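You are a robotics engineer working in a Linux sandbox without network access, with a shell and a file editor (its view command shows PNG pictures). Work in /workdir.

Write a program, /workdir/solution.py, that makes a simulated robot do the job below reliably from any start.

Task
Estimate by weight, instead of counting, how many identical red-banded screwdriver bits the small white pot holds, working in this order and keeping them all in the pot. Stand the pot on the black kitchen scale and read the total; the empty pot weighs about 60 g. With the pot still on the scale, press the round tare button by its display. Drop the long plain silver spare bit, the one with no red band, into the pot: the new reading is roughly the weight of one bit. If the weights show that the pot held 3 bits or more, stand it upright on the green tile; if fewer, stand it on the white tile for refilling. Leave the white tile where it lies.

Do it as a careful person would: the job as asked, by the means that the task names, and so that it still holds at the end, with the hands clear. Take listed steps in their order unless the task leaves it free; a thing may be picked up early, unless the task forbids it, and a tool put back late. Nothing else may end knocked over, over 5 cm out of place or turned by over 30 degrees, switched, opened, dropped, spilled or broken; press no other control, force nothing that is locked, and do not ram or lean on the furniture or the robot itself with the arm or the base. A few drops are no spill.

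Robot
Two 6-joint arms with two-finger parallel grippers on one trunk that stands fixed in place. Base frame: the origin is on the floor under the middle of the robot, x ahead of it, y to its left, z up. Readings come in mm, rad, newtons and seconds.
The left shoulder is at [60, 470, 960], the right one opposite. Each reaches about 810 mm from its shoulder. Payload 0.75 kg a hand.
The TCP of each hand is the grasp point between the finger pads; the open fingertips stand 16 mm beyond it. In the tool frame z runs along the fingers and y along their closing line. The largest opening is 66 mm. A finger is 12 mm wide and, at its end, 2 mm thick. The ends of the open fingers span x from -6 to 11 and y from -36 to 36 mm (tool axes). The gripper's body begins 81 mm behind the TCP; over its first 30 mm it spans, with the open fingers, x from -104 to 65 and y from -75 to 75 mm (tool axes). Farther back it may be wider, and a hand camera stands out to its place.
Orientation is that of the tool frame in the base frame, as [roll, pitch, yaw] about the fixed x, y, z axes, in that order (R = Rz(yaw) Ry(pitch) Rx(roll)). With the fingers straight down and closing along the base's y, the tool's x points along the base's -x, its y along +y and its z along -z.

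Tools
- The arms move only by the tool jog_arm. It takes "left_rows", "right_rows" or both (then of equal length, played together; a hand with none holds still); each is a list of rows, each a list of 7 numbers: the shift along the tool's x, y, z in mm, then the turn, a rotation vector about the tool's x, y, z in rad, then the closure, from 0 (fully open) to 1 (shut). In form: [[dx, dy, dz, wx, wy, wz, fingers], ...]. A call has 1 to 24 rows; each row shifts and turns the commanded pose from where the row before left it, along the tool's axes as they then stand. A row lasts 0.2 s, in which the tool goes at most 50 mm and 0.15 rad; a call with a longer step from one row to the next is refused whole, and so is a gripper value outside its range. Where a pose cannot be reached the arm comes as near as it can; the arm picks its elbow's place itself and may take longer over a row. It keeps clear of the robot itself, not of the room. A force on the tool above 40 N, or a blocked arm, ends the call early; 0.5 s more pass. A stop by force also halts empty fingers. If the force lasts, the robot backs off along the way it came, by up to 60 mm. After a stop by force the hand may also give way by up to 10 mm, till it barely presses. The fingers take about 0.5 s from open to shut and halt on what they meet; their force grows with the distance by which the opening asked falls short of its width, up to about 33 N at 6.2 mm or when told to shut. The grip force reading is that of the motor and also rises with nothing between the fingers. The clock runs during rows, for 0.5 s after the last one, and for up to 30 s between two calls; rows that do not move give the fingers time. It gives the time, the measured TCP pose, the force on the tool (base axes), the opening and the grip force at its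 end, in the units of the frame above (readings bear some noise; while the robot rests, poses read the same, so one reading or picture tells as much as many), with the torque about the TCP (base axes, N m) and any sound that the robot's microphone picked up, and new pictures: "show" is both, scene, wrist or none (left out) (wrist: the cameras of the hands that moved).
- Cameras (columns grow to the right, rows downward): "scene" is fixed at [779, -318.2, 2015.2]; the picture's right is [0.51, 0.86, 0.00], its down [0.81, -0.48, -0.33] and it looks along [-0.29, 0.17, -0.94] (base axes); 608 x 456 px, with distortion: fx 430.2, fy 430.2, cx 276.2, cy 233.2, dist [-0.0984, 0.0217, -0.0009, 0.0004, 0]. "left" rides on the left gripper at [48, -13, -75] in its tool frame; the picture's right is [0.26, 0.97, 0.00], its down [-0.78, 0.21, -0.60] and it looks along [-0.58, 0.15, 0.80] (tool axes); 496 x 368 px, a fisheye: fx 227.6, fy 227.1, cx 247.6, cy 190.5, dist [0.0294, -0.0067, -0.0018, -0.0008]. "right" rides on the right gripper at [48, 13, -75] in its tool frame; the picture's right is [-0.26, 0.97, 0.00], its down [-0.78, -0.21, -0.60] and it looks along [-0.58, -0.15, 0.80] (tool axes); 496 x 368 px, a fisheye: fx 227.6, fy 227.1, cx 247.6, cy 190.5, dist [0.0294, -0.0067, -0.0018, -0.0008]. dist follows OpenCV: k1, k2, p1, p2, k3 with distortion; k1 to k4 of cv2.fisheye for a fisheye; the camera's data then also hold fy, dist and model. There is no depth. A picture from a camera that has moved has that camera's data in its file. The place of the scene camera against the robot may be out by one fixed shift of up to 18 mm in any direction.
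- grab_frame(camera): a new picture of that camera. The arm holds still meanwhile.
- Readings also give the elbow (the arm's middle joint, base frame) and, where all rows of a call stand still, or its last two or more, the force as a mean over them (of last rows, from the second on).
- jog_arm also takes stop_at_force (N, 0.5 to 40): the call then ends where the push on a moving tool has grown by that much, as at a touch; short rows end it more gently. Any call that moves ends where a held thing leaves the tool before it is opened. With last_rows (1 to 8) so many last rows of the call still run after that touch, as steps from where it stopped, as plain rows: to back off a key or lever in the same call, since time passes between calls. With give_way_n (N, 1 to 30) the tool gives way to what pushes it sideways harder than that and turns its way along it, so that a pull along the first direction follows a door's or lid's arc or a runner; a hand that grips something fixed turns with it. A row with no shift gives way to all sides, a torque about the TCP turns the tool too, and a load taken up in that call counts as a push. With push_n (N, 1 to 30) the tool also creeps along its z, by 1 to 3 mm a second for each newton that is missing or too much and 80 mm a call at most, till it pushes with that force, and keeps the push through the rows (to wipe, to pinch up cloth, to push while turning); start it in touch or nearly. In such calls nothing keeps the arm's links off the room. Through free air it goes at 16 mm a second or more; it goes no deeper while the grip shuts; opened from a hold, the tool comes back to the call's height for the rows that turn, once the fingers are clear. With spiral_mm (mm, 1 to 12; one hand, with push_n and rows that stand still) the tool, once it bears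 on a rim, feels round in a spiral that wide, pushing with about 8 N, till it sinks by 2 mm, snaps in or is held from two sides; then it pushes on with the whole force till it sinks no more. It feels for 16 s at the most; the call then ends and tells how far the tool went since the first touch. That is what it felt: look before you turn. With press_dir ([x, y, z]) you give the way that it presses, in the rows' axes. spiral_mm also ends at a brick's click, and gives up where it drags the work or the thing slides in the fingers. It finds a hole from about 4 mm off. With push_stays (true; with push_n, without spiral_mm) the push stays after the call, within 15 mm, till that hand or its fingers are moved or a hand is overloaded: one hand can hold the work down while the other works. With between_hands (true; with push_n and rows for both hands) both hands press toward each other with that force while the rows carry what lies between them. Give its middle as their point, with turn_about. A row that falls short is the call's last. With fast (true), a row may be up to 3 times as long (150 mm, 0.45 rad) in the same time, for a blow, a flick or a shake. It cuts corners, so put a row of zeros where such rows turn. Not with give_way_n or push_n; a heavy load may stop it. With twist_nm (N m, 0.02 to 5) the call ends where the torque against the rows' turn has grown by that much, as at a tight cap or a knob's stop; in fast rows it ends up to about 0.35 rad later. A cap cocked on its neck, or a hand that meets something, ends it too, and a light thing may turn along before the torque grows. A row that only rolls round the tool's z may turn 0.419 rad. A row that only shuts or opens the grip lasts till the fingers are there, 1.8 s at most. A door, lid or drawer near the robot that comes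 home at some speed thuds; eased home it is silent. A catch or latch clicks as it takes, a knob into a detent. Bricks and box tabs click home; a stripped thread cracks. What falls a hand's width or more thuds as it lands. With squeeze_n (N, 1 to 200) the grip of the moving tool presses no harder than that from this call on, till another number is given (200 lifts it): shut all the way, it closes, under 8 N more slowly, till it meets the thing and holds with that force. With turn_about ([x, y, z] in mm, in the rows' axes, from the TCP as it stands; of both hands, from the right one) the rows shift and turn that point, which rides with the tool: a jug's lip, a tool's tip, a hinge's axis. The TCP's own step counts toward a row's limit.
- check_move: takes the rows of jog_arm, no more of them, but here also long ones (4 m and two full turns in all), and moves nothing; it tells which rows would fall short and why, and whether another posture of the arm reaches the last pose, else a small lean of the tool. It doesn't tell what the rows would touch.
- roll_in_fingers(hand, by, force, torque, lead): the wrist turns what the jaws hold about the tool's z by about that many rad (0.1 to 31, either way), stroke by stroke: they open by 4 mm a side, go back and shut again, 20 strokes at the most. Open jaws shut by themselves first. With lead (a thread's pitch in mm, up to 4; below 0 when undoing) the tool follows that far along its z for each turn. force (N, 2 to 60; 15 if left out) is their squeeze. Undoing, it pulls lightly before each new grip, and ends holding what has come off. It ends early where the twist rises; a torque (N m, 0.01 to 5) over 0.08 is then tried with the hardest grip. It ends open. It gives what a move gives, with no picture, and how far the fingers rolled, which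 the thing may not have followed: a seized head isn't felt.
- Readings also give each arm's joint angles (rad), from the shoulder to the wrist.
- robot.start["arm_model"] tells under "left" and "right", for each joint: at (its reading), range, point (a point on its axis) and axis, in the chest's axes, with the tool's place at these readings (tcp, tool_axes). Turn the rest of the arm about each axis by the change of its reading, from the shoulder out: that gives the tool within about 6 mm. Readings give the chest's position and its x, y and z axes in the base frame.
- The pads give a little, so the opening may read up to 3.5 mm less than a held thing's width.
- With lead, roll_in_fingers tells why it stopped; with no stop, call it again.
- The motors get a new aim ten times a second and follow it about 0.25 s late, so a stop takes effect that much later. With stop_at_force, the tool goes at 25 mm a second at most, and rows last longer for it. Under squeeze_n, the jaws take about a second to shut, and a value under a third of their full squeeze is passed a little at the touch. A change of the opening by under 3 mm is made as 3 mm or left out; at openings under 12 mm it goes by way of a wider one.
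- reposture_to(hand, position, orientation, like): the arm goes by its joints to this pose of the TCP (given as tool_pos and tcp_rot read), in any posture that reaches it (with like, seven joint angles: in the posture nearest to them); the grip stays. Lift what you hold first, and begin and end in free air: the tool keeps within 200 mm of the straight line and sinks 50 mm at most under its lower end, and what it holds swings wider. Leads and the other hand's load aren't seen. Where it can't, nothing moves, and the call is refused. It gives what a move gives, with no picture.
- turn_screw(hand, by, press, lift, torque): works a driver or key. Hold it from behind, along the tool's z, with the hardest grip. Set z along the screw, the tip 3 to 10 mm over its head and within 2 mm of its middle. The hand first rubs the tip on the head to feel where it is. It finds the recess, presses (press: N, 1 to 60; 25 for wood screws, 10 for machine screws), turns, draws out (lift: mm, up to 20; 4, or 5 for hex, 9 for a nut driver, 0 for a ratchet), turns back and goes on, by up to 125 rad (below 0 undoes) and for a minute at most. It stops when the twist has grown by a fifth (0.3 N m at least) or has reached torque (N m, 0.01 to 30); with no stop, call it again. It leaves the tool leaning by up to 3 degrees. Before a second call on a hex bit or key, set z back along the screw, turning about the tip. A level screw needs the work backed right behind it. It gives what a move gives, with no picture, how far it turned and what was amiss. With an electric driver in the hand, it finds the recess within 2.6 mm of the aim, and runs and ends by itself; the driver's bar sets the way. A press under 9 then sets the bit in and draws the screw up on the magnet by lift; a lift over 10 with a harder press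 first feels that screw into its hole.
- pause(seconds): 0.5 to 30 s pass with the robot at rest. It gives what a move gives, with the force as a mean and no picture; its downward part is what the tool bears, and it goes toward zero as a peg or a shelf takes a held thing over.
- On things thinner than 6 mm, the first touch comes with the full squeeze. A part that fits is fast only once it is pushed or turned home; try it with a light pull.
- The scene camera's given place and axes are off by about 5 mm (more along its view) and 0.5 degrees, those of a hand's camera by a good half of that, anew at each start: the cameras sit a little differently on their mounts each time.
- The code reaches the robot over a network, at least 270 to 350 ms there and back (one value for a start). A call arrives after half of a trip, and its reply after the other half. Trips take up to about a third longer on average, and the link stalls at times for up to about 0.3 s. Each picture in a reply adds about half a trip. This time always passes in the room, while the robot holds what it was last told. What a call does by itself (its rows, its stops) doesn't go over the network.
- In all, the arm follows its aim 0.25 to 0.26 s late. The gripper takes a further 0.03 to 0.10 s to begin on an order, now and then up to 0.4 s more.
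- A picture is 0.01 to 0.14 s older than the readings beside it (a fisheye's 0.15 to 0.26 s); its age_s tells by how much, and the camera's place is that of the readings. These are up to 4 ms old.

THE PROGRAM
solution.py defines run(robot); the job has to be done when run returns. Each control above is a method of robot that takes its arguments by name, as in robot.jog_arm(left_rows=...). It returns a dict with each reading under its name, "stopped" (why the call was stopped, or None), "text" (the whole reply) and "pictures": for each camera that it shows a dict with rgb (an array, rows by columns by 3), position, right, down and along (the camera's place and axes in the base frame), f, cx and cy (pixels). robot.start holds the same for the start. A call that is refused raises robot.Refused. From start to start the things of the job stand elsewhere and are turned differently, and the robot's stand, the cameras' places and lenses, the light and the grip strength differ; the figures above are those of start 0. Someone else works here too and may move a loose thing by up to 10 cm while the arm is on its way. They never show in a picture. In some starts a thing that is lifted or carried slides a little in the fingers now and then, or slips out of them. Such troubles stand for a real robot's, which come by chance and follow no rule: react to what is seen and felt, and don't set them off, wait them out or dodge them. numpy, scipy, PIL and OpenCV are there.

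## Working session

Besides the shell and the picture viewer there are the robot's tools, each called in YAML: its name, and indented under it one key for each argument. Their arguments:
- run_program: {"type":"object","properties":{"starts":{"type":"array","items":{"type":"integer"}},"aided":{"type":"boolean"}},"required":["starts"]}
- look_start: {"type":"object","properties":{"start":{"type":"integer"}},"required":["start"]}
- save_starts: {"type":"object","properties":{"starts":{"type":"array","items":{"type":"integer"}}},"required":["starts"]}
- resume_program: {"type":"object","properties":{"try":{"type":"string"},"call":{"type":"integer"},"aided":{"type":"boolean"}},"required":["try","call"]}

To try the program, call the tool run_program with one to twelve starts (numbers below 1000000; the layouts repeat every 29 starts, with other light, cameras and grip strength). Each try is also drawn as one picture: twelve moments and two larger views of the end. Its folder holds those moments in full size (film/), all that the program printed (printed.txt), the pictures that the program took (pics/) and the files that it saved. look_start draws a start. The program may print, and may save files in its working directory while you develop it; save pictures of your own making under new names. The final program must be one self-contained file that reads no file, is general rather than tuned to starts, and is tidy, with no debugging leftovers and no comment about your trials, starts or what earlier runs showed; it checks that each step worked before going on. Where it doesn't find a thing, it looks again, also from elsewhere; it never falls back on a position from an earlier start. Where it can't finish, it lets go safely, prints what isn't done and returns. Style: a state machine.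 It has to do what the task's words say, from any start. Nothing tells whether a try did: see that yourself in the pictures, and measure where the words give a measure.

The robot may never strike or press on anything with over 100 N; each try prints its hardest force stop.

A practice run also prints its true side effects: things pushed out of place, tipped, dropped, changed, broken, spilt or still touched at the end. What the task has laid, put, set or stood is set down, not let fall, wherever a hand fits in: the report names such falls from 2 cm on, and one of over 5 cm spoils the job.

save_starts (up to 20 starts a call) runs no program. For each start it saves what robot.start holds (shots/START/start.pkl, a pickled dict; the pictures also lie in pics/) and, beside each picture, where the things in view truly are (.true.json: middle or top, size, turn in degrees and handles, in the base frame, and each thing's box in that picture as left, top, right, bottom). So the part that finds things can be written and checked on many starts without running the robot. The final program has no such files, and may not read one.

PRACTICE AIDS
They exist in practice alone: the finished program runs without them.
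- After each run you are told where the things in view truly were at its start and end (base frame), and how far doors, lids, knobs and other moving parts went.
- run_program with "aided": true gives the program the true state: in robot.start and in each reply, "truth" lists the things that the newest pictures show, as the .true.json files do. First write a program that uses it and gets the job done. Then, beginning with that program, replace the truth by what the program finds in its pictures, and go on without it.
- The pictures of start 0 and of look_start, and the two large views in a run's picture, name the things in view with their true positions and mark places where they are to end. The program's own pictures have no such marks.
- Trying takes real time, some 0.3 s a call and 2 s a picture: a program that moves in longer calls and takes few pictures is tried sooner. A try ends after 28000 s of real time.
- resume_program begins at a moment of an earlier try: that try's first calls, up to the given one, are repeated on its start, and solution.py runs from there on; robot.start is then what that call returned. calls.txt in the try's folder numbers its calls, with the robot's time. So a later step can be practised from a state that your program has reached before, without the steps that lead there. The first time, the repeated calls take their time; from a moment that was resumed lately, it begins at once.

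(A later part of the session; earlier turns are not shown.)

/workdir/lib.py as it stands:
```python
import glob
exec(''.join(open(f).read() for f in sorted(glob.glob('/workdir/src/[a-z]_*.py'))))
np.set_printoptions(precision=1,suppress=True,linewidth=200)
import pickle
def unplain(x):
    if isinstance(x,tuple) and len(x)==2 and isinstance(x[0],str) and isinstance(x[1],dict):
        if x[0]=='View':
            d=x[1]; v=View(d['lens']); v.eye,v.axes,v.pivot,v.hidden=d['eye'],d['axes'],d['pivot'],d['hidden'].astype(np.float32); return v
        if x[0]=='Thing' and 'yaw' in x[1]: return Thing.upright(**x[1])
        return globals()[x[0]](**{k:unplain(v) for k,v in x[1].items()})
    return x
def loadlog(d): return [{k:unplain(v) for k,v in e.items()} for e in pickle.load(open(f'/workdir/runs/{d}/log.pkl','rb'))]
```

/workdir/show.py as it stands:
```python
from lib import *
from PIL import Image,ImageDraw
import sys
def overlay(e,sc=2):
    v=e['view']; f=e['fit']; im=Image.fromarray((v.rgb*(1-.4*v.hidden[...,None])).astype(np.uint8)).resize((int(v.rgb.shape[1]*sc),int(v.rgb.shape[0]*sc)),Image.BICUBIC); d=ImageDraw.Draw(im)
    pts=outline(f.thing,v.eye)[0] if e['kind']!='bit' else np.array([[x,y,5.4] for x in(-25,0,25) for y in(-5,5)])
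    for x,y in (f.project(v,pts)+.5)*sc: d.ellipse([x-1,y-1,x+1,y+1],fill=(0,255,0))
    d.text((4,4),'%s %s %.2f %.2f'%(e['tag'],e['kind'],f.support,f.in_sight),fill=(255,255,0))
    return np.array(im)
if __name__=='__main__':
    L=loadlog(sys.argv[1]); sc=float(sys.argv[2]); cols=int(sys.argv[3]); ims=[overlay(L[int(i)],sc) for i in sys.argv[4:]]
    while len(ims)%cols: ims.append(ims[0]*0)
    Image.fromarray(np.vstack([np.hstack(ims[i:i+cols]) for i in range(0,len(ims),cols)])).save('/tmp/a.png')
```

run_program:
  starts: [7,6,13,14,18,19,20,21]
  aided: true

```text
start 7: the program ran to its end; ended at 577 s after 373 calls; force stops 0; side effects: none; picture: runs/024_start7/film.png
truly, at the start (base frame, mm): glue pot middle [567.0, -33.0, 885.0], turned 179.0 degrees; kitchen scale pan top [620.0, 114.0, 878.0], turned 180.0 degrees; kitchen scale tare button middle [565.0, 218.0, 879.0], slid to -0.0 (shut 0.0, open 2.0); long driver bit middle [536.0, -185.0, 863.0], turned -143.0 degrees; green subway tile middle [622.0, 335.0, 864.0], turned 95.0 degrees; white subway tile middle [686.0, -412.0, 864.0], turned 71.0 degrees; kitchen scale middle [620.0, 132.0, 869.0], turned 180.0 degrees; driver bit middle [572.0, -22.0, 873.0], turned 179.0 degrees; driver bit middle [572.0, -33.0, 873.0], turned 179.0 degrees; driver bit middle [571.0, -44.0, 873.0], turned 179.0 degrees
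truly, at the end (base frame, mm): glue pot middle [567.0, -33.0, 885.0], turned 179.0 degrees; kitchen scale pan top [620.0, 114.0, 878.0], turned 180.0 degrees; kitchen scale tare button middle [565.0, 218.0, 879.0], slid to -0.0 (shut 0.0, open 2.0); long driver bit middle [531.0, -118.0, 863.0], turned -143.0 degrees; green subway tile middle [622.0, 335.0, 864.0], turned 95.0 degrees; white subway tile middle [686.0, -412.0, 864.0], turned 71.0 degrees; patched panel middle [620.0, 630.0, 869.0], turned -90.0 degrees
truly, parts that move: kitchen scale tare button slides from 0 (shut) to 2 (open) mm: -0 at the start, -0 to -0 on the way, -0 at the end; trim bench middle drawer slides from 0 (shut) to 360 (open) mm: 0 at the start, 0 to 0 on the way, 0 at the end; trim bench right drawer slides from 0 (shut) to 360 (open) mm: 0 at the start, 0 to 0 on the way, 0 at the end
0 [(5.2, 5.2, 8), (5.0, 5.0, 5), (5.2, 5.0, 4), (5.0, 5.0, 6), (5.0, 5.0, 8), (4.6, 4.6, 7)]
1 [(5.6, 5.6, 1), (5.6, 5.5, 9), (5.5, 5.5, 3), (5.5, 5.3, 8), (5.5, 5.5, 3), (5.7, 5.6, 2)]
2 [(5.6, 5.6, 9), (5.6, 5.5, 8), (5.6, 5.6, 7), (5.5, 5.5, 10), (5.7, 5.7, 8), (5.6, 5.6, 9)]

start 6: the program ran to its end; ended at 595 s after 366 calls; force stops 0; side effects: none; picture: runs/024_start6/film.png
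truly, at the start (base frame, mm): glue pot middle [692.0, -239.0, 885.0], turned -101.0 degrees; kitchen scale pan top [620.0, -83.0, 878.0], turned -180.0 degrees; kitchen scale tare button middle [565.0, 21.0, 879.0], slid to -0.0 (shut 0.0, open 2.0); long driver bit middle [534.0, -274.0, 863.0], turned -76.0 degrees; green subway tile middle [681.0, 160.0, 864.0], turned 75.0 degrees; white subway tile middle [601.0, -433.0, 864.0], turned 91.0 degrees; kitchen scale middle [620.0, -65.0, 869.0], turned -180.0 degrees
truly, at the end (base frame, mm): glue pot middle [692.0, -239.0, 885.0], turned -101.0 degrees; kitchen scale pan top [620.0, -83.0, 878.0], turned -180.0 degrees; kitchen scale tare button middle [565.0, 21.0, 879.0], slid to -0.0 (shut 0.0, open 2.0); long driver bit middle [580.0, -260.0, 863.0], turned -81.0 degrees; green subway tile middle [681.0, 160.0, 864.0], turned 75.0 degrees; white subway tile middle [601.0, -433.0, 864.0], turned 91.0 degrees; patched panel middle [620.0, 430.0, 869.0], turned -90.0 degrees
truly, parts that move: kitchen scale tare button slides from 0 (shut) to 2 (open) mm: -0 at the start, -0 to -0 on the way, -0 at the end; trim bench middle drawer slides from 0 (shut) to 360 (open) mm: 0 at the start, 0 to 0 on the way, 0 at the end; trim bench right drawer slides from 0 (shut) to 360 (open) mm: 0 at the start, 0 to 0 on the way, 0 at the end
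0 [(4.7, 4.7, 2), (5.1, 5.1, 6), (5.1, 5.1, 7), (5.1, 5.1, 10), (4.7, 4.7, 7), (5.1, 5.1, 1)]
1 [(5.5, 5.5, 2), (5.5, 5.5, 6), (5.9, 5.5, 4), (5.9, 5.5, 3), (5.5, 5.5, 3), (5.5, 5.5, 3)]
2 [(5.5, 5.5, 1), (5.5, 5.5, 1), (5.5, 5.5, 2), (5.5, 5.5, 1), (5.9, 5.5, 1), (5.5, 5.5, 2)]

start 13: the program ran to its end; ended at 559 s after 358 calls; force stops 0; side effects: none; picture: runs/024_start13/film.png
truly, at the start (base frame, mm): glue pot middle [662.0, -247.0, 885.0], turned 133.0 degrees; kitchen scale pan top [620.0, -84.0, 878.0], turned 180.0 degrees; kitchen scale tare button middle [565.0, 20.0, 879.0], slid to -0.0 (shut 0.0, open 2.0); long driver bit middle [525.0, -304.0, 863.0], turned 80.0 degrees; green subway tile middle [637.0, 301.0, 864.0], turned -123.0 degrees; white subway tile middle [564.0, -497.0, 864.0], turned 90.0 degrees; kitchen scale middle [620.0, -66.0, 869.0], turned 180.0 degrees
truly, at the end (base frame, mm): glue pot middle [662.0, -247.0, 885.0], turned 133.0 degrees; kitchen scale pan top [620.0, -84.0, 878.0], turned 180.0 degrees; kitchen scale tare button middle [565.0, 20.0, 879.0], slid to -0.0 (shut 0.0, open 2.0); long driver bit middle [539.0, -288.0, 863.0], turned 80.0 degrees; green subway tile middle [637.0, 301.0, 864.0], turned -123.0 degrees; white subway tile middle [564.0, -497.0, 864.0], turned 90.0 degrees; patched panel middle [620.0, 530.0, 869.0], turned -90.0 degrees
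truly, parts that move: kitchen scale tare button slides from 0 (shut) to 2 (open) mm: -0 at the start, -0 to -0 on the way, -0 at the end; trim bench middle drawer slides from 0 (shut) to 360 (open) mm: 0 at the start, 0 to 0 on the way, 0 at the end; trim bench right drawer slides from 0 (shut) to 360 (open) mm: 0 at the start, 0 to 0 on the way, 0 at the end
0 [(5.1, 5.1, 4), (5.1, 5.1, 4), (5.1, 5.1, 6), (5.1, 5.1, 9), (4.5, 4.5, 8), (5.1, 5.1, 2)]
1 [(5.5, 5.5, 4), (5.5, 5.5, 6), (5.4, 5.4, 4), (5.5, 5.5, 2), (5.7, 5.5, 1), (5.5, 5.5, 2)]
2 [(5.5, 5.5, 2), (5.5, 5.5, 1), (5.7, 5.5, 1), (5.5, 5.5, 1), (5.5, 5.5, 2), (5.5, 5.5, 3)]

start 14: the program ran to its end; ended at 485 s after 271 calls; force stops 0; side effects: none; picture: runs/024_start14/film.png
truly, at the start (base frame, mm): glue pot middle [600.0, -240.0, 885.0], turned -90.0 degrees; kitchen scale pan top [620.0, -88.0, 878.0], turned 180.0 degrees; kitchen scale tare button middle [565.0, 16.0, 879.0], slid to -0.0 (shut 0.0, open 2.0); long driver bit middle [521.0, -313.0, 863.0], turned 160.0 degrees; green subway tile middle [575.0, 271.0, 864.0], turned -132.0 degrees; white subway tile middle [698.0, -397.0, 864.0], turned -106.0 degrees; kitchen scale middle [620.0, -70.0, 869.0], turned 180.0 degrees
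truly, at the end (base frame, mm): glue pot middle [607.0, -235.0, 885.0], turned -93.0 degrees; kitchen scale pan top [620.0, -88.0, 878.0], turned 180.0 degrees; kitchen scale tare button middle [565.0, 16.0, 879.0], slid to -0.0 (shut 0.0, open 2.0); long driver bit middle [561.0, -265.0, 863.0], turned 175.0 degrees; green subway tile middle [575.0, 271.0, 864.0], turned -132.0 degrees; white subway tile middle [698.0, -397.0, 864.0], turned -106.0 degrees; patched panel middle [620.0, 530.0, 869.0], turned -90.0 degrees
truly, parts that move: kitchen scale tare button slides from 0 (shut) to 2 (open) mm: -0 at the start, -0 to -0 on the way, -0 at the end; trim bench middle drawer slides from 0 (shut) to 360 (open) mm: 0 at the start, 0 to 0 on the way, 0 at the end; trim bench right drawer slides from 0 (shut) to 360 (open) mm: 0 at the start, 0 to 0 on the way, 0 at the end
[479] the bit is not where it was expected

start 18: the program ran to its end; ended at 566 s after 352 calls; force stops 0; side effects: none; picture: runs/024_start18/film.png
truly, at the start (base frame, mm): glue pot middle [695.0, -235.0, 885.0], turned 65.0 degrees; kitchen scale pan top [620.0, -67.0, 878.0], turned 180.0 degrees; kitchen scale tare button middle [565.0, 37.0, 879.0], slid to -0.0 (shut 0.0, open 2.0); long driver bit middle [507.0, -321.0, 863.0], turned -78.0 degrees; green subway tile middle [629.0, 195.0, 864.0], turned 120.0 degrees; white subway tile middle [657.0, -491.0, 864.0], turned 95.0 degrees; driver bit middle [683.0, -235.0, 873.0], turned 65.0 degrees; driver bit middle [693.0, -239.0, 873.0], turned 65.0 degrees; kitchen scale middle [620.0, -49.0, 869.0], turned 180.0 degrees; driver bit middle [703.0, -244.0, 873.0], turned 65.0 degrees
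truly, at the end (base frame, mm): glue pot middle [695.0, -235.0, 885.0], turned 65.0 degrees; kitchen scale pan top [620.0, -67.0, 878.0], turned 180.0 degrees; kitchen scale tare button middle [565.0, 37.0, 879.0], slid to -0.0 (shut 0.0, open 2.0); long driver bit middle [537.0, -308.0, 863.0], turned -74.0 degrees; green subway tile middle [629.0, 195.0, 864.0], turned 120.0 degrees; white subway tile middle [657.0, -491.0, 864.0], turned 95.0 degrees; patched panel middle [620.0, 430.0, 869.0], turned -90.0 degrees
truly, parts that move: kitchen scale tare button slides from 0 (shut) to 2 (open) mm: -0 at the start, -0 to -0 on the way, -0 at the end; trim bench middle drawer slides from 0 (shut) to 360 (open) mm: 0 at the start, 0 to 0 on the way, 0 at the end; trim bench right drawer slides from 0 (shut) to 360 (open) mm: 0 at the start, 0 to 0 on the way, 0 at the end
0 [(0.0, 0.0, 1), (5.3, 5.3, 4), (5.3, 5.3, 6), (5.3, 5.3, 7), (4.7, 4.8, 12), (5.3, 5.3, 3)]
1 [(5.6, 5.6, 0), (5.7, 5.6, 4), (5.6, 5.6, 6), (5.7, 5.6, 2), (5.6, 5.6, 1), (5.7, 5.7, 1)]
2 [(0.0, 0.0, 0), (6.2, 6.0, 2), (5.7, 5.6, 1), (5.7, 5.6, 2), (5.8, 5.7, 1), (5.8, 5.7, 3)]

start 19: the program ran to its end; ended at 584 s after 353 calls; force stops 0; side effects: none; picture: runs/024_start19/film.png
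truly, at the start (base frame, mm): glue pot middle [580.0, -207.0, 885.0], turned 149.0 degrees; kitchen scale pan top [620.0, -48.0, 878.0], turned 180.0 degrees; kitchen scale tare button middle [565.0, 56.0, 879.0], slid to -0.0 (shut 0.0, open 2.0); long driver bit middle [556.0, -362.0, 863.0], turned 151.0 degrees; green subway tile middle [665.0, 163.0, 864.0], turned -16.0 degrees; white subway tile middle [607.0, -559.0, 864.0], turned 148.0 degrees; driver bit middle [578.0, -219.0, 873.0], turned 149.0 degrees; driver bit middle [584.0, -209.0, 873.0], turned 149.0 degrees; driver bit middle [590.0, -200.0, 873.0], turned 149.0 degrees; kitchen scale middle [620.0, -30.0, 869.0], turned 180.0 degrees
truly, at the end (base frame, mm): glue pot middle [580.0, -207.0, 885.0], turned 149.0 degrees; kitchen scale pan top [620.0, -48.0, 878.0], turned 180.0 degrees; kitchen scale tare button middle [565.0, 56.0, 879.0], slid to -0.0 (shut 0.0, open 2.0); long driver bit middle [604.0, -329.0, 863.0], turned 152.0 degrees; green subway tile middle [665.0, 163.0, 864.0], turned -16.0 degrees; white subway tile middle [607.0, -559.0, 864.0], turned 148.0 degrees; patched panel middle [620.0, 480.0, 869.0], turned -90.0 degrees
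truly, parts that move: kitchen scale tare button slides from 0 (shut) to 2 (open) mm: -0 at the start, -0 to -0 on the way, -0 at the end; trim bench middle drawer slides from 0 (shut) to 360 (open) mm: 0 at the start, 0 to 0 on the way, 0 at the end; trim bench right drawer slides from 0 (shut) to 360 (open) mm: 0 at the start, 0 to 0 on the way, 0 at the end
0 [(5.3, 5.3, 7), (5.3, 5.3, 4), (0.0, 0.0, 9), (4.9, 4.9, 5), (4.9, 4.9, 3), (4.6, 4.6, 5)]
1 [(5.7, 5.7, 3), (5.7, 5.7, 6), (5.7, 5.7, 3), (5.7, 5.7, 4), (5.7, 5.7, 3), (5.7, 5.7, 4)]
2 [(5.7, 5.7, 5), (5.3, 5.3, 6), (5.3, 5.3, 3), (5.3, 5.3, 9), (5.7, 5.3, 5), (5.3, 5.3, 8)]

start 20: the program ran to its end; ended at 926 s after 409 calls; force stops 0; side effects: none; picture: runs/024_start20/film.png
truly, at the start (base frame, mm): glue pot middle [635.0, -289.0, 885.0], turned -147.0 degrees; kitchen scale pan top [620.0, -80.0, 878.0], turned 180.0 degrees; kitchen scale tare button middle [565.0, 24.0, 879.0], slid to -0.0 (shut 0.0, open 2.0); long driver bit middle [536.0, -330.0, 863.0], turned 69.0 degrees; green subway tile middle [539.0, 170.0, 864.0], turned -84.0 degrees; white subway tile middle [627.0, -443.0, 864.0], turned -157.0 degrees; kitchen scale middle [620.0, -62.0, 869.0], turned 180.0 degrees
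truly, at the end (base frame, mm): glue pot middle [635.0, -289.0, 885.0], turned -147.0 degrees; kitchen scale pan top [620.0, -80.0, 878.0], turned -180.0 degrees; kitchen scale tare button middle [565.0, 24.0, 879.0], slid to -0.0 (shut 0.0, open 2.0); long driver bit middle [588.0, -328.0, 863.0], turned 72.0 degrees; green subway tile middle [539.0, 170.0, 864.0], turned -84.0 degrees; white subway tile middle [627.0, -443.0, 864.0], turned -157.0 degrees; patched panel middle [620.0, 430.0, 869.0], turned -90.0 degrees
truly, parts that move: kitchen scale tare button slides from 0 (shut) to 2 (open) mm: -0 at the start, -0 to -0 on the way, -0 at the end; trim bench middle drawer slides from 0 (shut) to 360 (open) mm: 0 at the start, 0 to 0 on the way, 0 at the end; trim bench right drawer slides from 0 (shut) to 360 (open) mm: 0 at the start, 0 to 0 on the way, 0 at the end; trim bench left drawer slides from 0 (shut) to 360 (open) mm: 0 at the start, 0 to 0 on the way, 0 at the end
0 [(4.6, 4.6, 3), (0.0, 0.0, 15), (5.2, 5.2, 7), (5.2, 5.2, 7), (4.6, 4.6, 8), ('the bit is nowhere to be seen',)]
1 [(5.5, 5.5, 3), (5.5, 5.5, 2), (5.5, 5.5, 7), (5.5, 5.5, 2), ('the right arm cannot reach there',), (0.0, 0.0, 0)]
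2 [(5.5, 5.5, 2), (5.5, 5.5, 2), (5.5, 5.5, 3), (5.5, 5.5, 2), (0.0, 0.0, 0), ('the bit is nowhere to be seen',)]

start 21: the program ran to its end; ended at 562 s after 362 calls; force stops 0; side effects: none; picture: runs/024_start21/film.png
truly, at the start (base frame, mm): glue pot middle [605.0, -217.0, 885.0], turned -177.0 degrees; kitchen scale pan top [620.0, -47.0, 878.0], turned -180.0 degrees; kitchen scale tare button middle [565.0, 57.0, 879.0], slid to -0.0 (shut 0.0, open 2.0); long driver bit middle [575.0, -331.0, 863.0], turned -115.0 degrees; green subway tile middle [658.0, 184.0, 864.0], turned 176.0 degrees; white subway tile middle [614.0, -469.0, 864.0], turned -7.0 degrees; kitchen scale middle [620.0, -29.0, 869.0], turned -180.0 degrees
truly, at the end (base frame, mm): glue pot middle [605.0, -217.0, 885.0], turned -177.0 degrees; kitchen scale pan top [620.0, -47.0, 878.0], turned -180.0 degrees; kitchen scale tare button middle [565.0, 57.0, 879.0], slid to -0.0 (shut 0.0, open 2.0); long driver bit middle [545.0, -339.0, 863.0], turned -124.0 degrees; green subway tile middle [658.0, 184.0, 864.0], turned 176.0 degrees; white subway tile middle [614.0, -469.0, 864.0], turned -7.0 degrees; patched panel middle [620.0, 630.0, 869.0], turned -90.0 degrees
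truly, parts that move: kitchen scale tare button slides from 0 (shut) to 2 (open) mm: -0 at the start, -0 to -0 on the way, -0 at the end; trim bench middle drawer slides from 0 (shut) to 360 (open) mm: 0 at the start, 0 to 0 on the way, 0 at the end; trim bench right drawer slides from 0 (shut) to 360 (open) mm: 0 at the start, 0 to 0 on the way, 0 at the end
0 [(5.2, 5.2, 2), (5.2, 5.2, 3), (5.2, 5.2, 7), (5.2, 5.2, 6), (5.2, 5.2, 8), (5.2, 5.2, 2)]
1 [(5.7, 5.7, 2), (5.7, 5.7, 3), (5.7, 5.7, 2), (5.7, 5.7, 2), (5.7, 5.7, 3), (5.7, 5.7, 2)]
2 [(5.7, 5.7, 5), (5.7, 5.7, 3), (5.7, 5.7, 3), (5.7, 5.7, 4), (5.7, 5.7, 2), (5.7, 5.7, 5)]
```

```bash
cd /workdir && sed -n 1,48p runs/024_start18/detail.txt | cut -c1-150
```

```text
  SEARCH 0 scene scale [620.1 -40.3 859.1] [620. -49. 860.]
  SEARCH 0 scene green tile [629.4 207.1 860.6] [629. 195. 860.]
  SEARCH 0 scene white tile [ 657.8 -484.9  860.8] [ 657. -491.  860.]
  SEARCH 0 scene pot [ 698.4 -228.1  860.3] [ 695. -235.  860.]
  SEARCH 1 scene bit [ 507.5 -313.   860. ] [ 507. -321.  859.]
      #4 r move [ 561.9  -75.9 1008.1] err [0.9 3.3 1.4] el 0.88 tilt 34 F 27 w 66.0
  FIT 2 take_over scale sup 0.99 0.85 step [ 0.2 -7.6 -1.9] cam [-0.9 -1.1  1.7] true [ 0.3  1.1 -2.8] tilt 0
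      #6 r move [ 504.1 -321.8  950.7] err [0.7 1.1 2.9] el 1.54 tilt 11 F 7 w 66.0
  FIT 3 locate bit sup 0.53 0.96 step [-2.2  1.5  0. ] cam [0. 0. 0.] true [-1.5  1.9  1. ] tilt 1
      #9 r move [ 503.9 -315.6  911. ] err [-1.1 -1.3  0. ] el 1.44 tilt 0 F 18 w 66.0
  FIT 4 locate bit sup 0.26 0.87 step [-14.2  -4.5   0. ] cam [0. 0. 0.] true [-15.8  -2.6   1. ] tilt 1
      #12 r move [ 488.9 -320.3  886. ] err [ 1.5 -0.1 -1.1] el 1.55 tilt 1 F 21 w 22.6
      #13 r lower_to_touch [ 488.9 -320.3  879. ] err [0.4 0.3 0. ] el 1.58 tilt 1 F 7 w 22.4
      #14 r lower_to_touch [ 488.9 -320.3  876. ] err [0.4 0.2 0.8] el 1.58 tilt 1 F 8 w 22.6
      #15 r lower_to_touch [ 488.9 -320.3  873. ] err [0.6 0.4 2.8] el 1.58 tilt 1 F 9 w 22.3
      #16 r lower_to_touch [ 488.9 -320.3  870. ] err [1.  0.5 5.7] el 1.58 tilt 1 F 14 w 21.4
      #20 r move [ 493.2 -319.   882.2] err [-2.2 -0.8 -3.6] el 1.57 tilt 1 F 9 w 0.0
      #22 r move [ 491.1 -319.8  909.5] err [-0.4 -0.1 -1.6] el 1.53 tilt 1 F 9 w 13.0
      #24 r move [ 489.5 -320.1  911. ] err [-0.   0.   1.4] el 1.52 tilt 1 F 9 w 65.5
  FIT 5 locate bit sup 0.53 0.87 step [16.5  2.2  0. ] cam [0. 0. 0.] true [-0.3 -0.4  1. ] tilt 1
      #27 r move [ 508.4 -317.2  886. ] err [-0.1  1.2  1.7] el 1.46 tilt 1 F 17 w 21.7
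      #28 r lower_to_touch [ 508.4 -317.2  879. ] err [0.1 0.1 1.3] el 1.47 tilt 1 F 7 w 21.7
      #29 r lower_to_touch [ 508.4 -317.2  876. ] err [0.2 0.2 1.3] el 1.47 tilt 1 F 8 w 21.7
      #30 r lower_to_touch [ 508.4 -317.2  873. ] err [ 0.2 -0.1  3.2] el 1.48 tilt 1 F 11 w 21.9
      #31 r lower_to_touch [ 508.4 -317.2  870. ] err [0.5 0.  6.1] el 1.48 tilt 1 F 14 w 22.4
      #35 r move [ 506.5 -317.6  886. ] err [-0.9 -0.3 -2.1] el 1.47 tilt 0 F 10 w 5.6
      #36 r lower_to_touch [ 506.5 -317.6  879. ] err [ 0.8 -0.2 -0.9] el 1.48 tilt 1 F 5 w 5.6
      #37 r lower_to_touch [ 506.5 -317.6  876. ] err [ 0.  -0.3  0.2] el 1.49 tilt 1 F 11 w 5.6
      #38 r lower_to_touch [ 506.5 -317.6  873. ] err [ 0.1 -0.3  3.1] el 1.50 tilt 1 F 19 w 5.6
      #39 r lower_to_touch [ 506.5 -317.6  870. ] err [ 0.4 -0.3  6.1] el 1.50 tilt 2 F 21 w 5.7
      #42 r move [ 505.7 -318.1  906.4] err [-0.9 -0.5 -1.4] el 1.46 tilt 1 F 9 w 12.7
      #44 r move [ 505. -318.  911.] err [-0.8 -1.6 -2.4] el 1.47 tilt 2 F 21 w 66.0
  FIT 6 locate bit sup 0.23 0.86 step [-17.2 -11.2   0. ] cam [0. 0. 0.] true [-17.5 -11.6   1. ] tilt 1
      #47 r move [ 488.5 -329.1  886. ] err [-0.9  1.3 -2.1] el 1.60 tilt 2 F 21 w 21.4
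      #48 r lower_to_touch [ 488.5 -329.1  879. ] err [-1.7  1.5 -0.4] el 1.62 tilt 2 F 7 w 21.4
      #49 r lower_to_touch [ 488.5 -329.2  876. ] err [-1.   1.7  0.8] el 1.62 tilt 2 F 16 w 21.4
      #50 r lower_to_touch [ 488.4 -329.2  873. ] err [0.4 1.1 2.7] el 1.62 tilt 3 F 14 w 21.2
      #51 r lower_to_touch [ 488.5 -329.1  870. ] err [1.1 1.  5.3] el 1.62 tilt 3 F 17 w 20.6
      #53 r move [ 489.3 -328.7  879.6] err [ 0.1 -0.9 -0.4] el 1.61 tilt 3 F 10 w 0.0
      #55 r move [ 488.5 -329.4  910.1] err [ 1.2 -0.3  1. ] el 1.57 tilt 3 F 9 w 13.0
      #57 r move [ 490.6 -328.6  911. ] err [0.7 1.3 0.6] el 1.49 tilt 1 F 17 w 65.5
  FIT 7 locate bit sup 0.29 0.86 step [16.5 11.2  0. ] cam [0. 0. 0.] true [-1.  -0.4  1. ] tilt 1
      #60 r move [ 505.5 -317.8  886. ] err [ 0.2 -1.1  0.5] el 1.44 tilt 1 F 15 w 21.8
      #61 r lower_to_touch [ 505.5 -317.8  879. ] err [ 0.3 -1.3  0. ] el 1.45 tilt 1 F 6 w 21.8
      #62 r lower_to_touch [ 505.5 -317.8  876. ] err [ 0.4 -1.   0.4] el 1.46 tilt 1 F 9 w 21.6
      #63 r lower_to_touch [ 505.5 -317.8  873. ] err [ 1.2 -0.9  3.4] el 1.45 tilt 1 F 20 w 21.1
      #64 r lower_to_touch [ 505.5 -317.8  870. ] err [ 1.9 -0.5  6. ] el 1.45 tilt 1 F 16 w 20.8
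      #68 r move [ 510.3 -317.3  886.2] err [-0.1 -0.  -0.1] el 1.45 tilt 1 F 9 w 5.3
```

```bash
cd /workdir && grep -n "SEARCH\|FIT" runs/024_start20/detail.txt | sed -n 20,80p | cut -c1-150; grep -n "SEARCH\|FIT" runs/024_start14/detail.txt | tail -14 | cut -c1-150
```

```text
165:  FIT 16 locate bit sup 0.41 0.68 step [0. 0. 0.] cam [0. 0. 0.] true [-0.1 -1.7  1. ] tilt 1
178:  FIT 17 locate bit sup 0.10 0.67 step [ 6.  -9.8  0. ] cam [0. 0. 0.] true [-2.1 -8.4  2. ] tilt 60
181:  SEARCH 18 scene bit None [ 588. -328.  858.]
183:  SEARCH 19 hand bit None [ 588. -328.  858.]
185:  SEARCH 20 hand bit None [ 588. -328.  858.]
187:  SEARCH 21 hand bit None [ 588. -328.  858.]
189:  SEARCH 22 hand bit [ 677.1 -155.4  878. ] [ 588. -328.  858.]
191:  FIT 23 locate bit sup 0.23 1.00 step [-14.2  -2.2   0. ] cam [0. 0. 0.] true [ 74.8 170.3  20. ] tilt 60
195:  FIT 24 locate bit sup 0.21 1.00 step [-3.  0.  0.] cam [0. 0. 0.] true [ 71.8 170.3  20. ] tilt 60
197:  FIT 25 locate bit sup 0.03 0.87 step [-25.5   5.2   0. ] cam [0. 0. 0.] true [ 46.3 175.6  20. ] tilt 60
200:  SEARCH 26 scene bit None [ 588. -328.  858.]
202:  SEARCH 27 hand bit None [ 588. -328.  858.]
204:  SEARCH 28 hand bit None [ 588. -328.  858.]
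206:  SEARCH 29 hand bit None [ 588. -328.  858.]
208:  SEARCH 30 hand bit [ 678.6 -156.4  878. ] [ 588. -328.  858.]
210:  FIT 31 locate bit sup 0.22 1.00 step [-12.   -0.8   0. ] cam [0. 0. 0.] true [ 78.6 170.9  20. ] tilt 60
218:  FIT 32 locate bit sup 0.01 0.90 step [ 2.2 12.   0. ] cam [0. 0. 0.] true [ 80.9 182.9  20. ] tilt 60
221:  SEARCH 33 scene bit None [ 588. -328.  858.]
223:  SEARCH 34 hand bit None [ 588. -328.  858.]
225:  SEARCH 35 hand bit None [ 588. -328.  858.]
227:  SEARCH 36 hand bit None [ 588. -328.  858.]
229:  SEARCH 37 hand bit None [ 588. -328.  858.]
233:  FIT 38 take_over scale sup 0.99 0.89 step [ 3.  -1.4  6.6] cam [ 3.5 -1.9 -0.1] true [2.8 3.3 5. ] tilt 0
235:  SEARCH 39 hand bit None [ 588. -328.  858.]
237:  SEARCH 40 hand bit None [ 588. -328.  858.]
239:  SEARCH 41 hand bit None [ 588. -328.  858.]
243:  SEARCH 42 hand bit None [ 588. -328.  858.]
246:  SEARCH 43 scene bit None [ 588. -328.  858.]
248:  SEARCH 44 hand bit None [ 588. -328.  858.]
250:  SEARCH 45 hand bit None [ 588. -328.  858.]
252:  SEARCH 46 hand bit None [ 588. -328.  858.]
254:  SEARCH 47 hand bit [ 678.5 -156.4  878. ] [ 588. -328.  858.]
256:  FIT 48 locate bit sup 0.24 1.00 step [-12.8  -2.2   0. ] cam [0. 0. 0.] true [ 77.8 169.3  20. ] tilt 60
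258:  FIT 49 locate bit sup 0.02 0.90 step [-27.    4.5   0. ] cam [0. 0. 0.] true [ 50.8 173.8  20. ] tilt 60
261:  SEARCH 50 scene bit None [ 588. -328.  858.]
263:  SEARCH 51 hand bit None [ 588. -328.  858.]
265:  SEARCH 52 hand bit None [ 588. -328.  858.]
267:  SEARCH 53 hand bit None [ 588. -328.  858.]
269:  SEARCH 54 hand bit [ 678.5 -155.6  878. ] [ 588. -328.  858.]
271:  FIT 55 locate bit sup 0.23 1.00 step [-15.  -3.   0.] cam [0. 0. 0.] true [ 75.5 169.4  20. ] tilt 60
279:  FIT 56 locate bit sup 0.01 0.89 step [ 5.2 14.2  0. ] cam [0. 0. 0.] true [ 80.7 183.6  20. ] tilt 60
282:  SEARCH 57 scene bit None [ 588. -328.  858.]
284:  SEARCH 58 hand bit None [ 588. -328.  858.]
286:  SEARCH 59 hand bit None [ 588. -328.  858.]
288:  SEARCH 60 hand bit None [ 588. -328.  858.]
290:  SEARCH 61 hand bit None [ 588. -328.  858.]
294:  SEARCH 62 hand bit None [ 588. -328.  858.]
296:  SEARCH 63 hand bit None [ 588. -328.  858.]
298:  SEARCH 64 hand bit None [ 588. -328.  858.]
302:  SEARCH 65 hand bit None [ 588. -328.  858.]
305:  SEARCH 66 scene bit None [ 588. -328.  858.]
307:  SEARCH 67 hand bit None [ 588. -328.  858.]
309:  SEARCH 68 hand bit None [ 588. -328.  858.]
311:  SEARCH 69 hand bit None [ 588. -328.  858.]
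313:  SEARCH 70 hand bit [ 678.5 -155.5  878. ] [ 588. -328.  858.]
315:  FIT 71 locate bit sup 0.24 1.00 step [-15.8  -3.    0. ] cam [0. 0. 0.] true [ 74.8 169.5  20. ] tilt 60
166:  FIT 16 locate bit sup 0.08 0.71 step [-22.5  12.    0. ] cam [0. 0. 0.] true [-29.1   5.1   2. ] tilt 120
169:  SEARCH 17 scene bit None [ 561. -265.  858.]
171:  SEARCH 18 hand bit None [ 561. -265.  858.]
173:  SEARCH 19 hand bit [ 667.7 -443.1  868. ] [ 561. -265.  858.]
175:  FIT 20 locate bit sup 0.00 0.96 step [ 1.5 13.5  0. ] cam [0. 0. 0.] true [ 108.2 -164.6   10. ] tilt 120
178:  SEARCH 21 scene bit None [ 561. -265.  858.]
180:  SEARCH 22 hand bit None [ 561. -265.  858.]
182:  SEARCH 23 hand bit None [ 561. -265.  858.]
184:  SEARCH 24 hand bit [ 687.2 -461.3  868. ] [ 561. -265.  858.]
186:  FIT 25 locate bit sup 0.00 0.97 step [-3.8 -3.   0. ] cam [0. 0. 0.] true [ 122.4 -199.3   10. ] tilt 120
189:  SEARCH 26 scene bit None [ 561. -265.  858.]
191:  SEARCH 27 hand bit None [ 561. -265.  858.]
193:  SEARCH 28 hand bit [ 666.  -442.3  868. ] [ 561. -265.  858.]
195:  FIT 29 locate bit sup 0.00 0.96 step [ 3.  11.2  0. ] cam [0. 0. 0.] true [ 108.  -166.1   10. ] tilt 120
```

```bash
cd /workdir && python - <<'E'
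from show import *
a=loadlog('024_start18'); b=loadlog('024_start20'); c=loadlog('024_start14')
ims=[overlay(e,1.1) for e in (a[3],a[4],a[5],a[6],b[17],b[23])]
for e in (b[19],c[18],c[16]): ims.append(cv2.resize((e['view'].rgb*(1-.4*e['view'].hidden[...,None])).astype(np.uint8),ims[0].shape[1::-1]))
Image.fromarray(np.vstack([np.hstack(ims[i:i+3]) for i in (0,3,6)])).save('/tmp/a.png')
E
```

```text
(no output)
```

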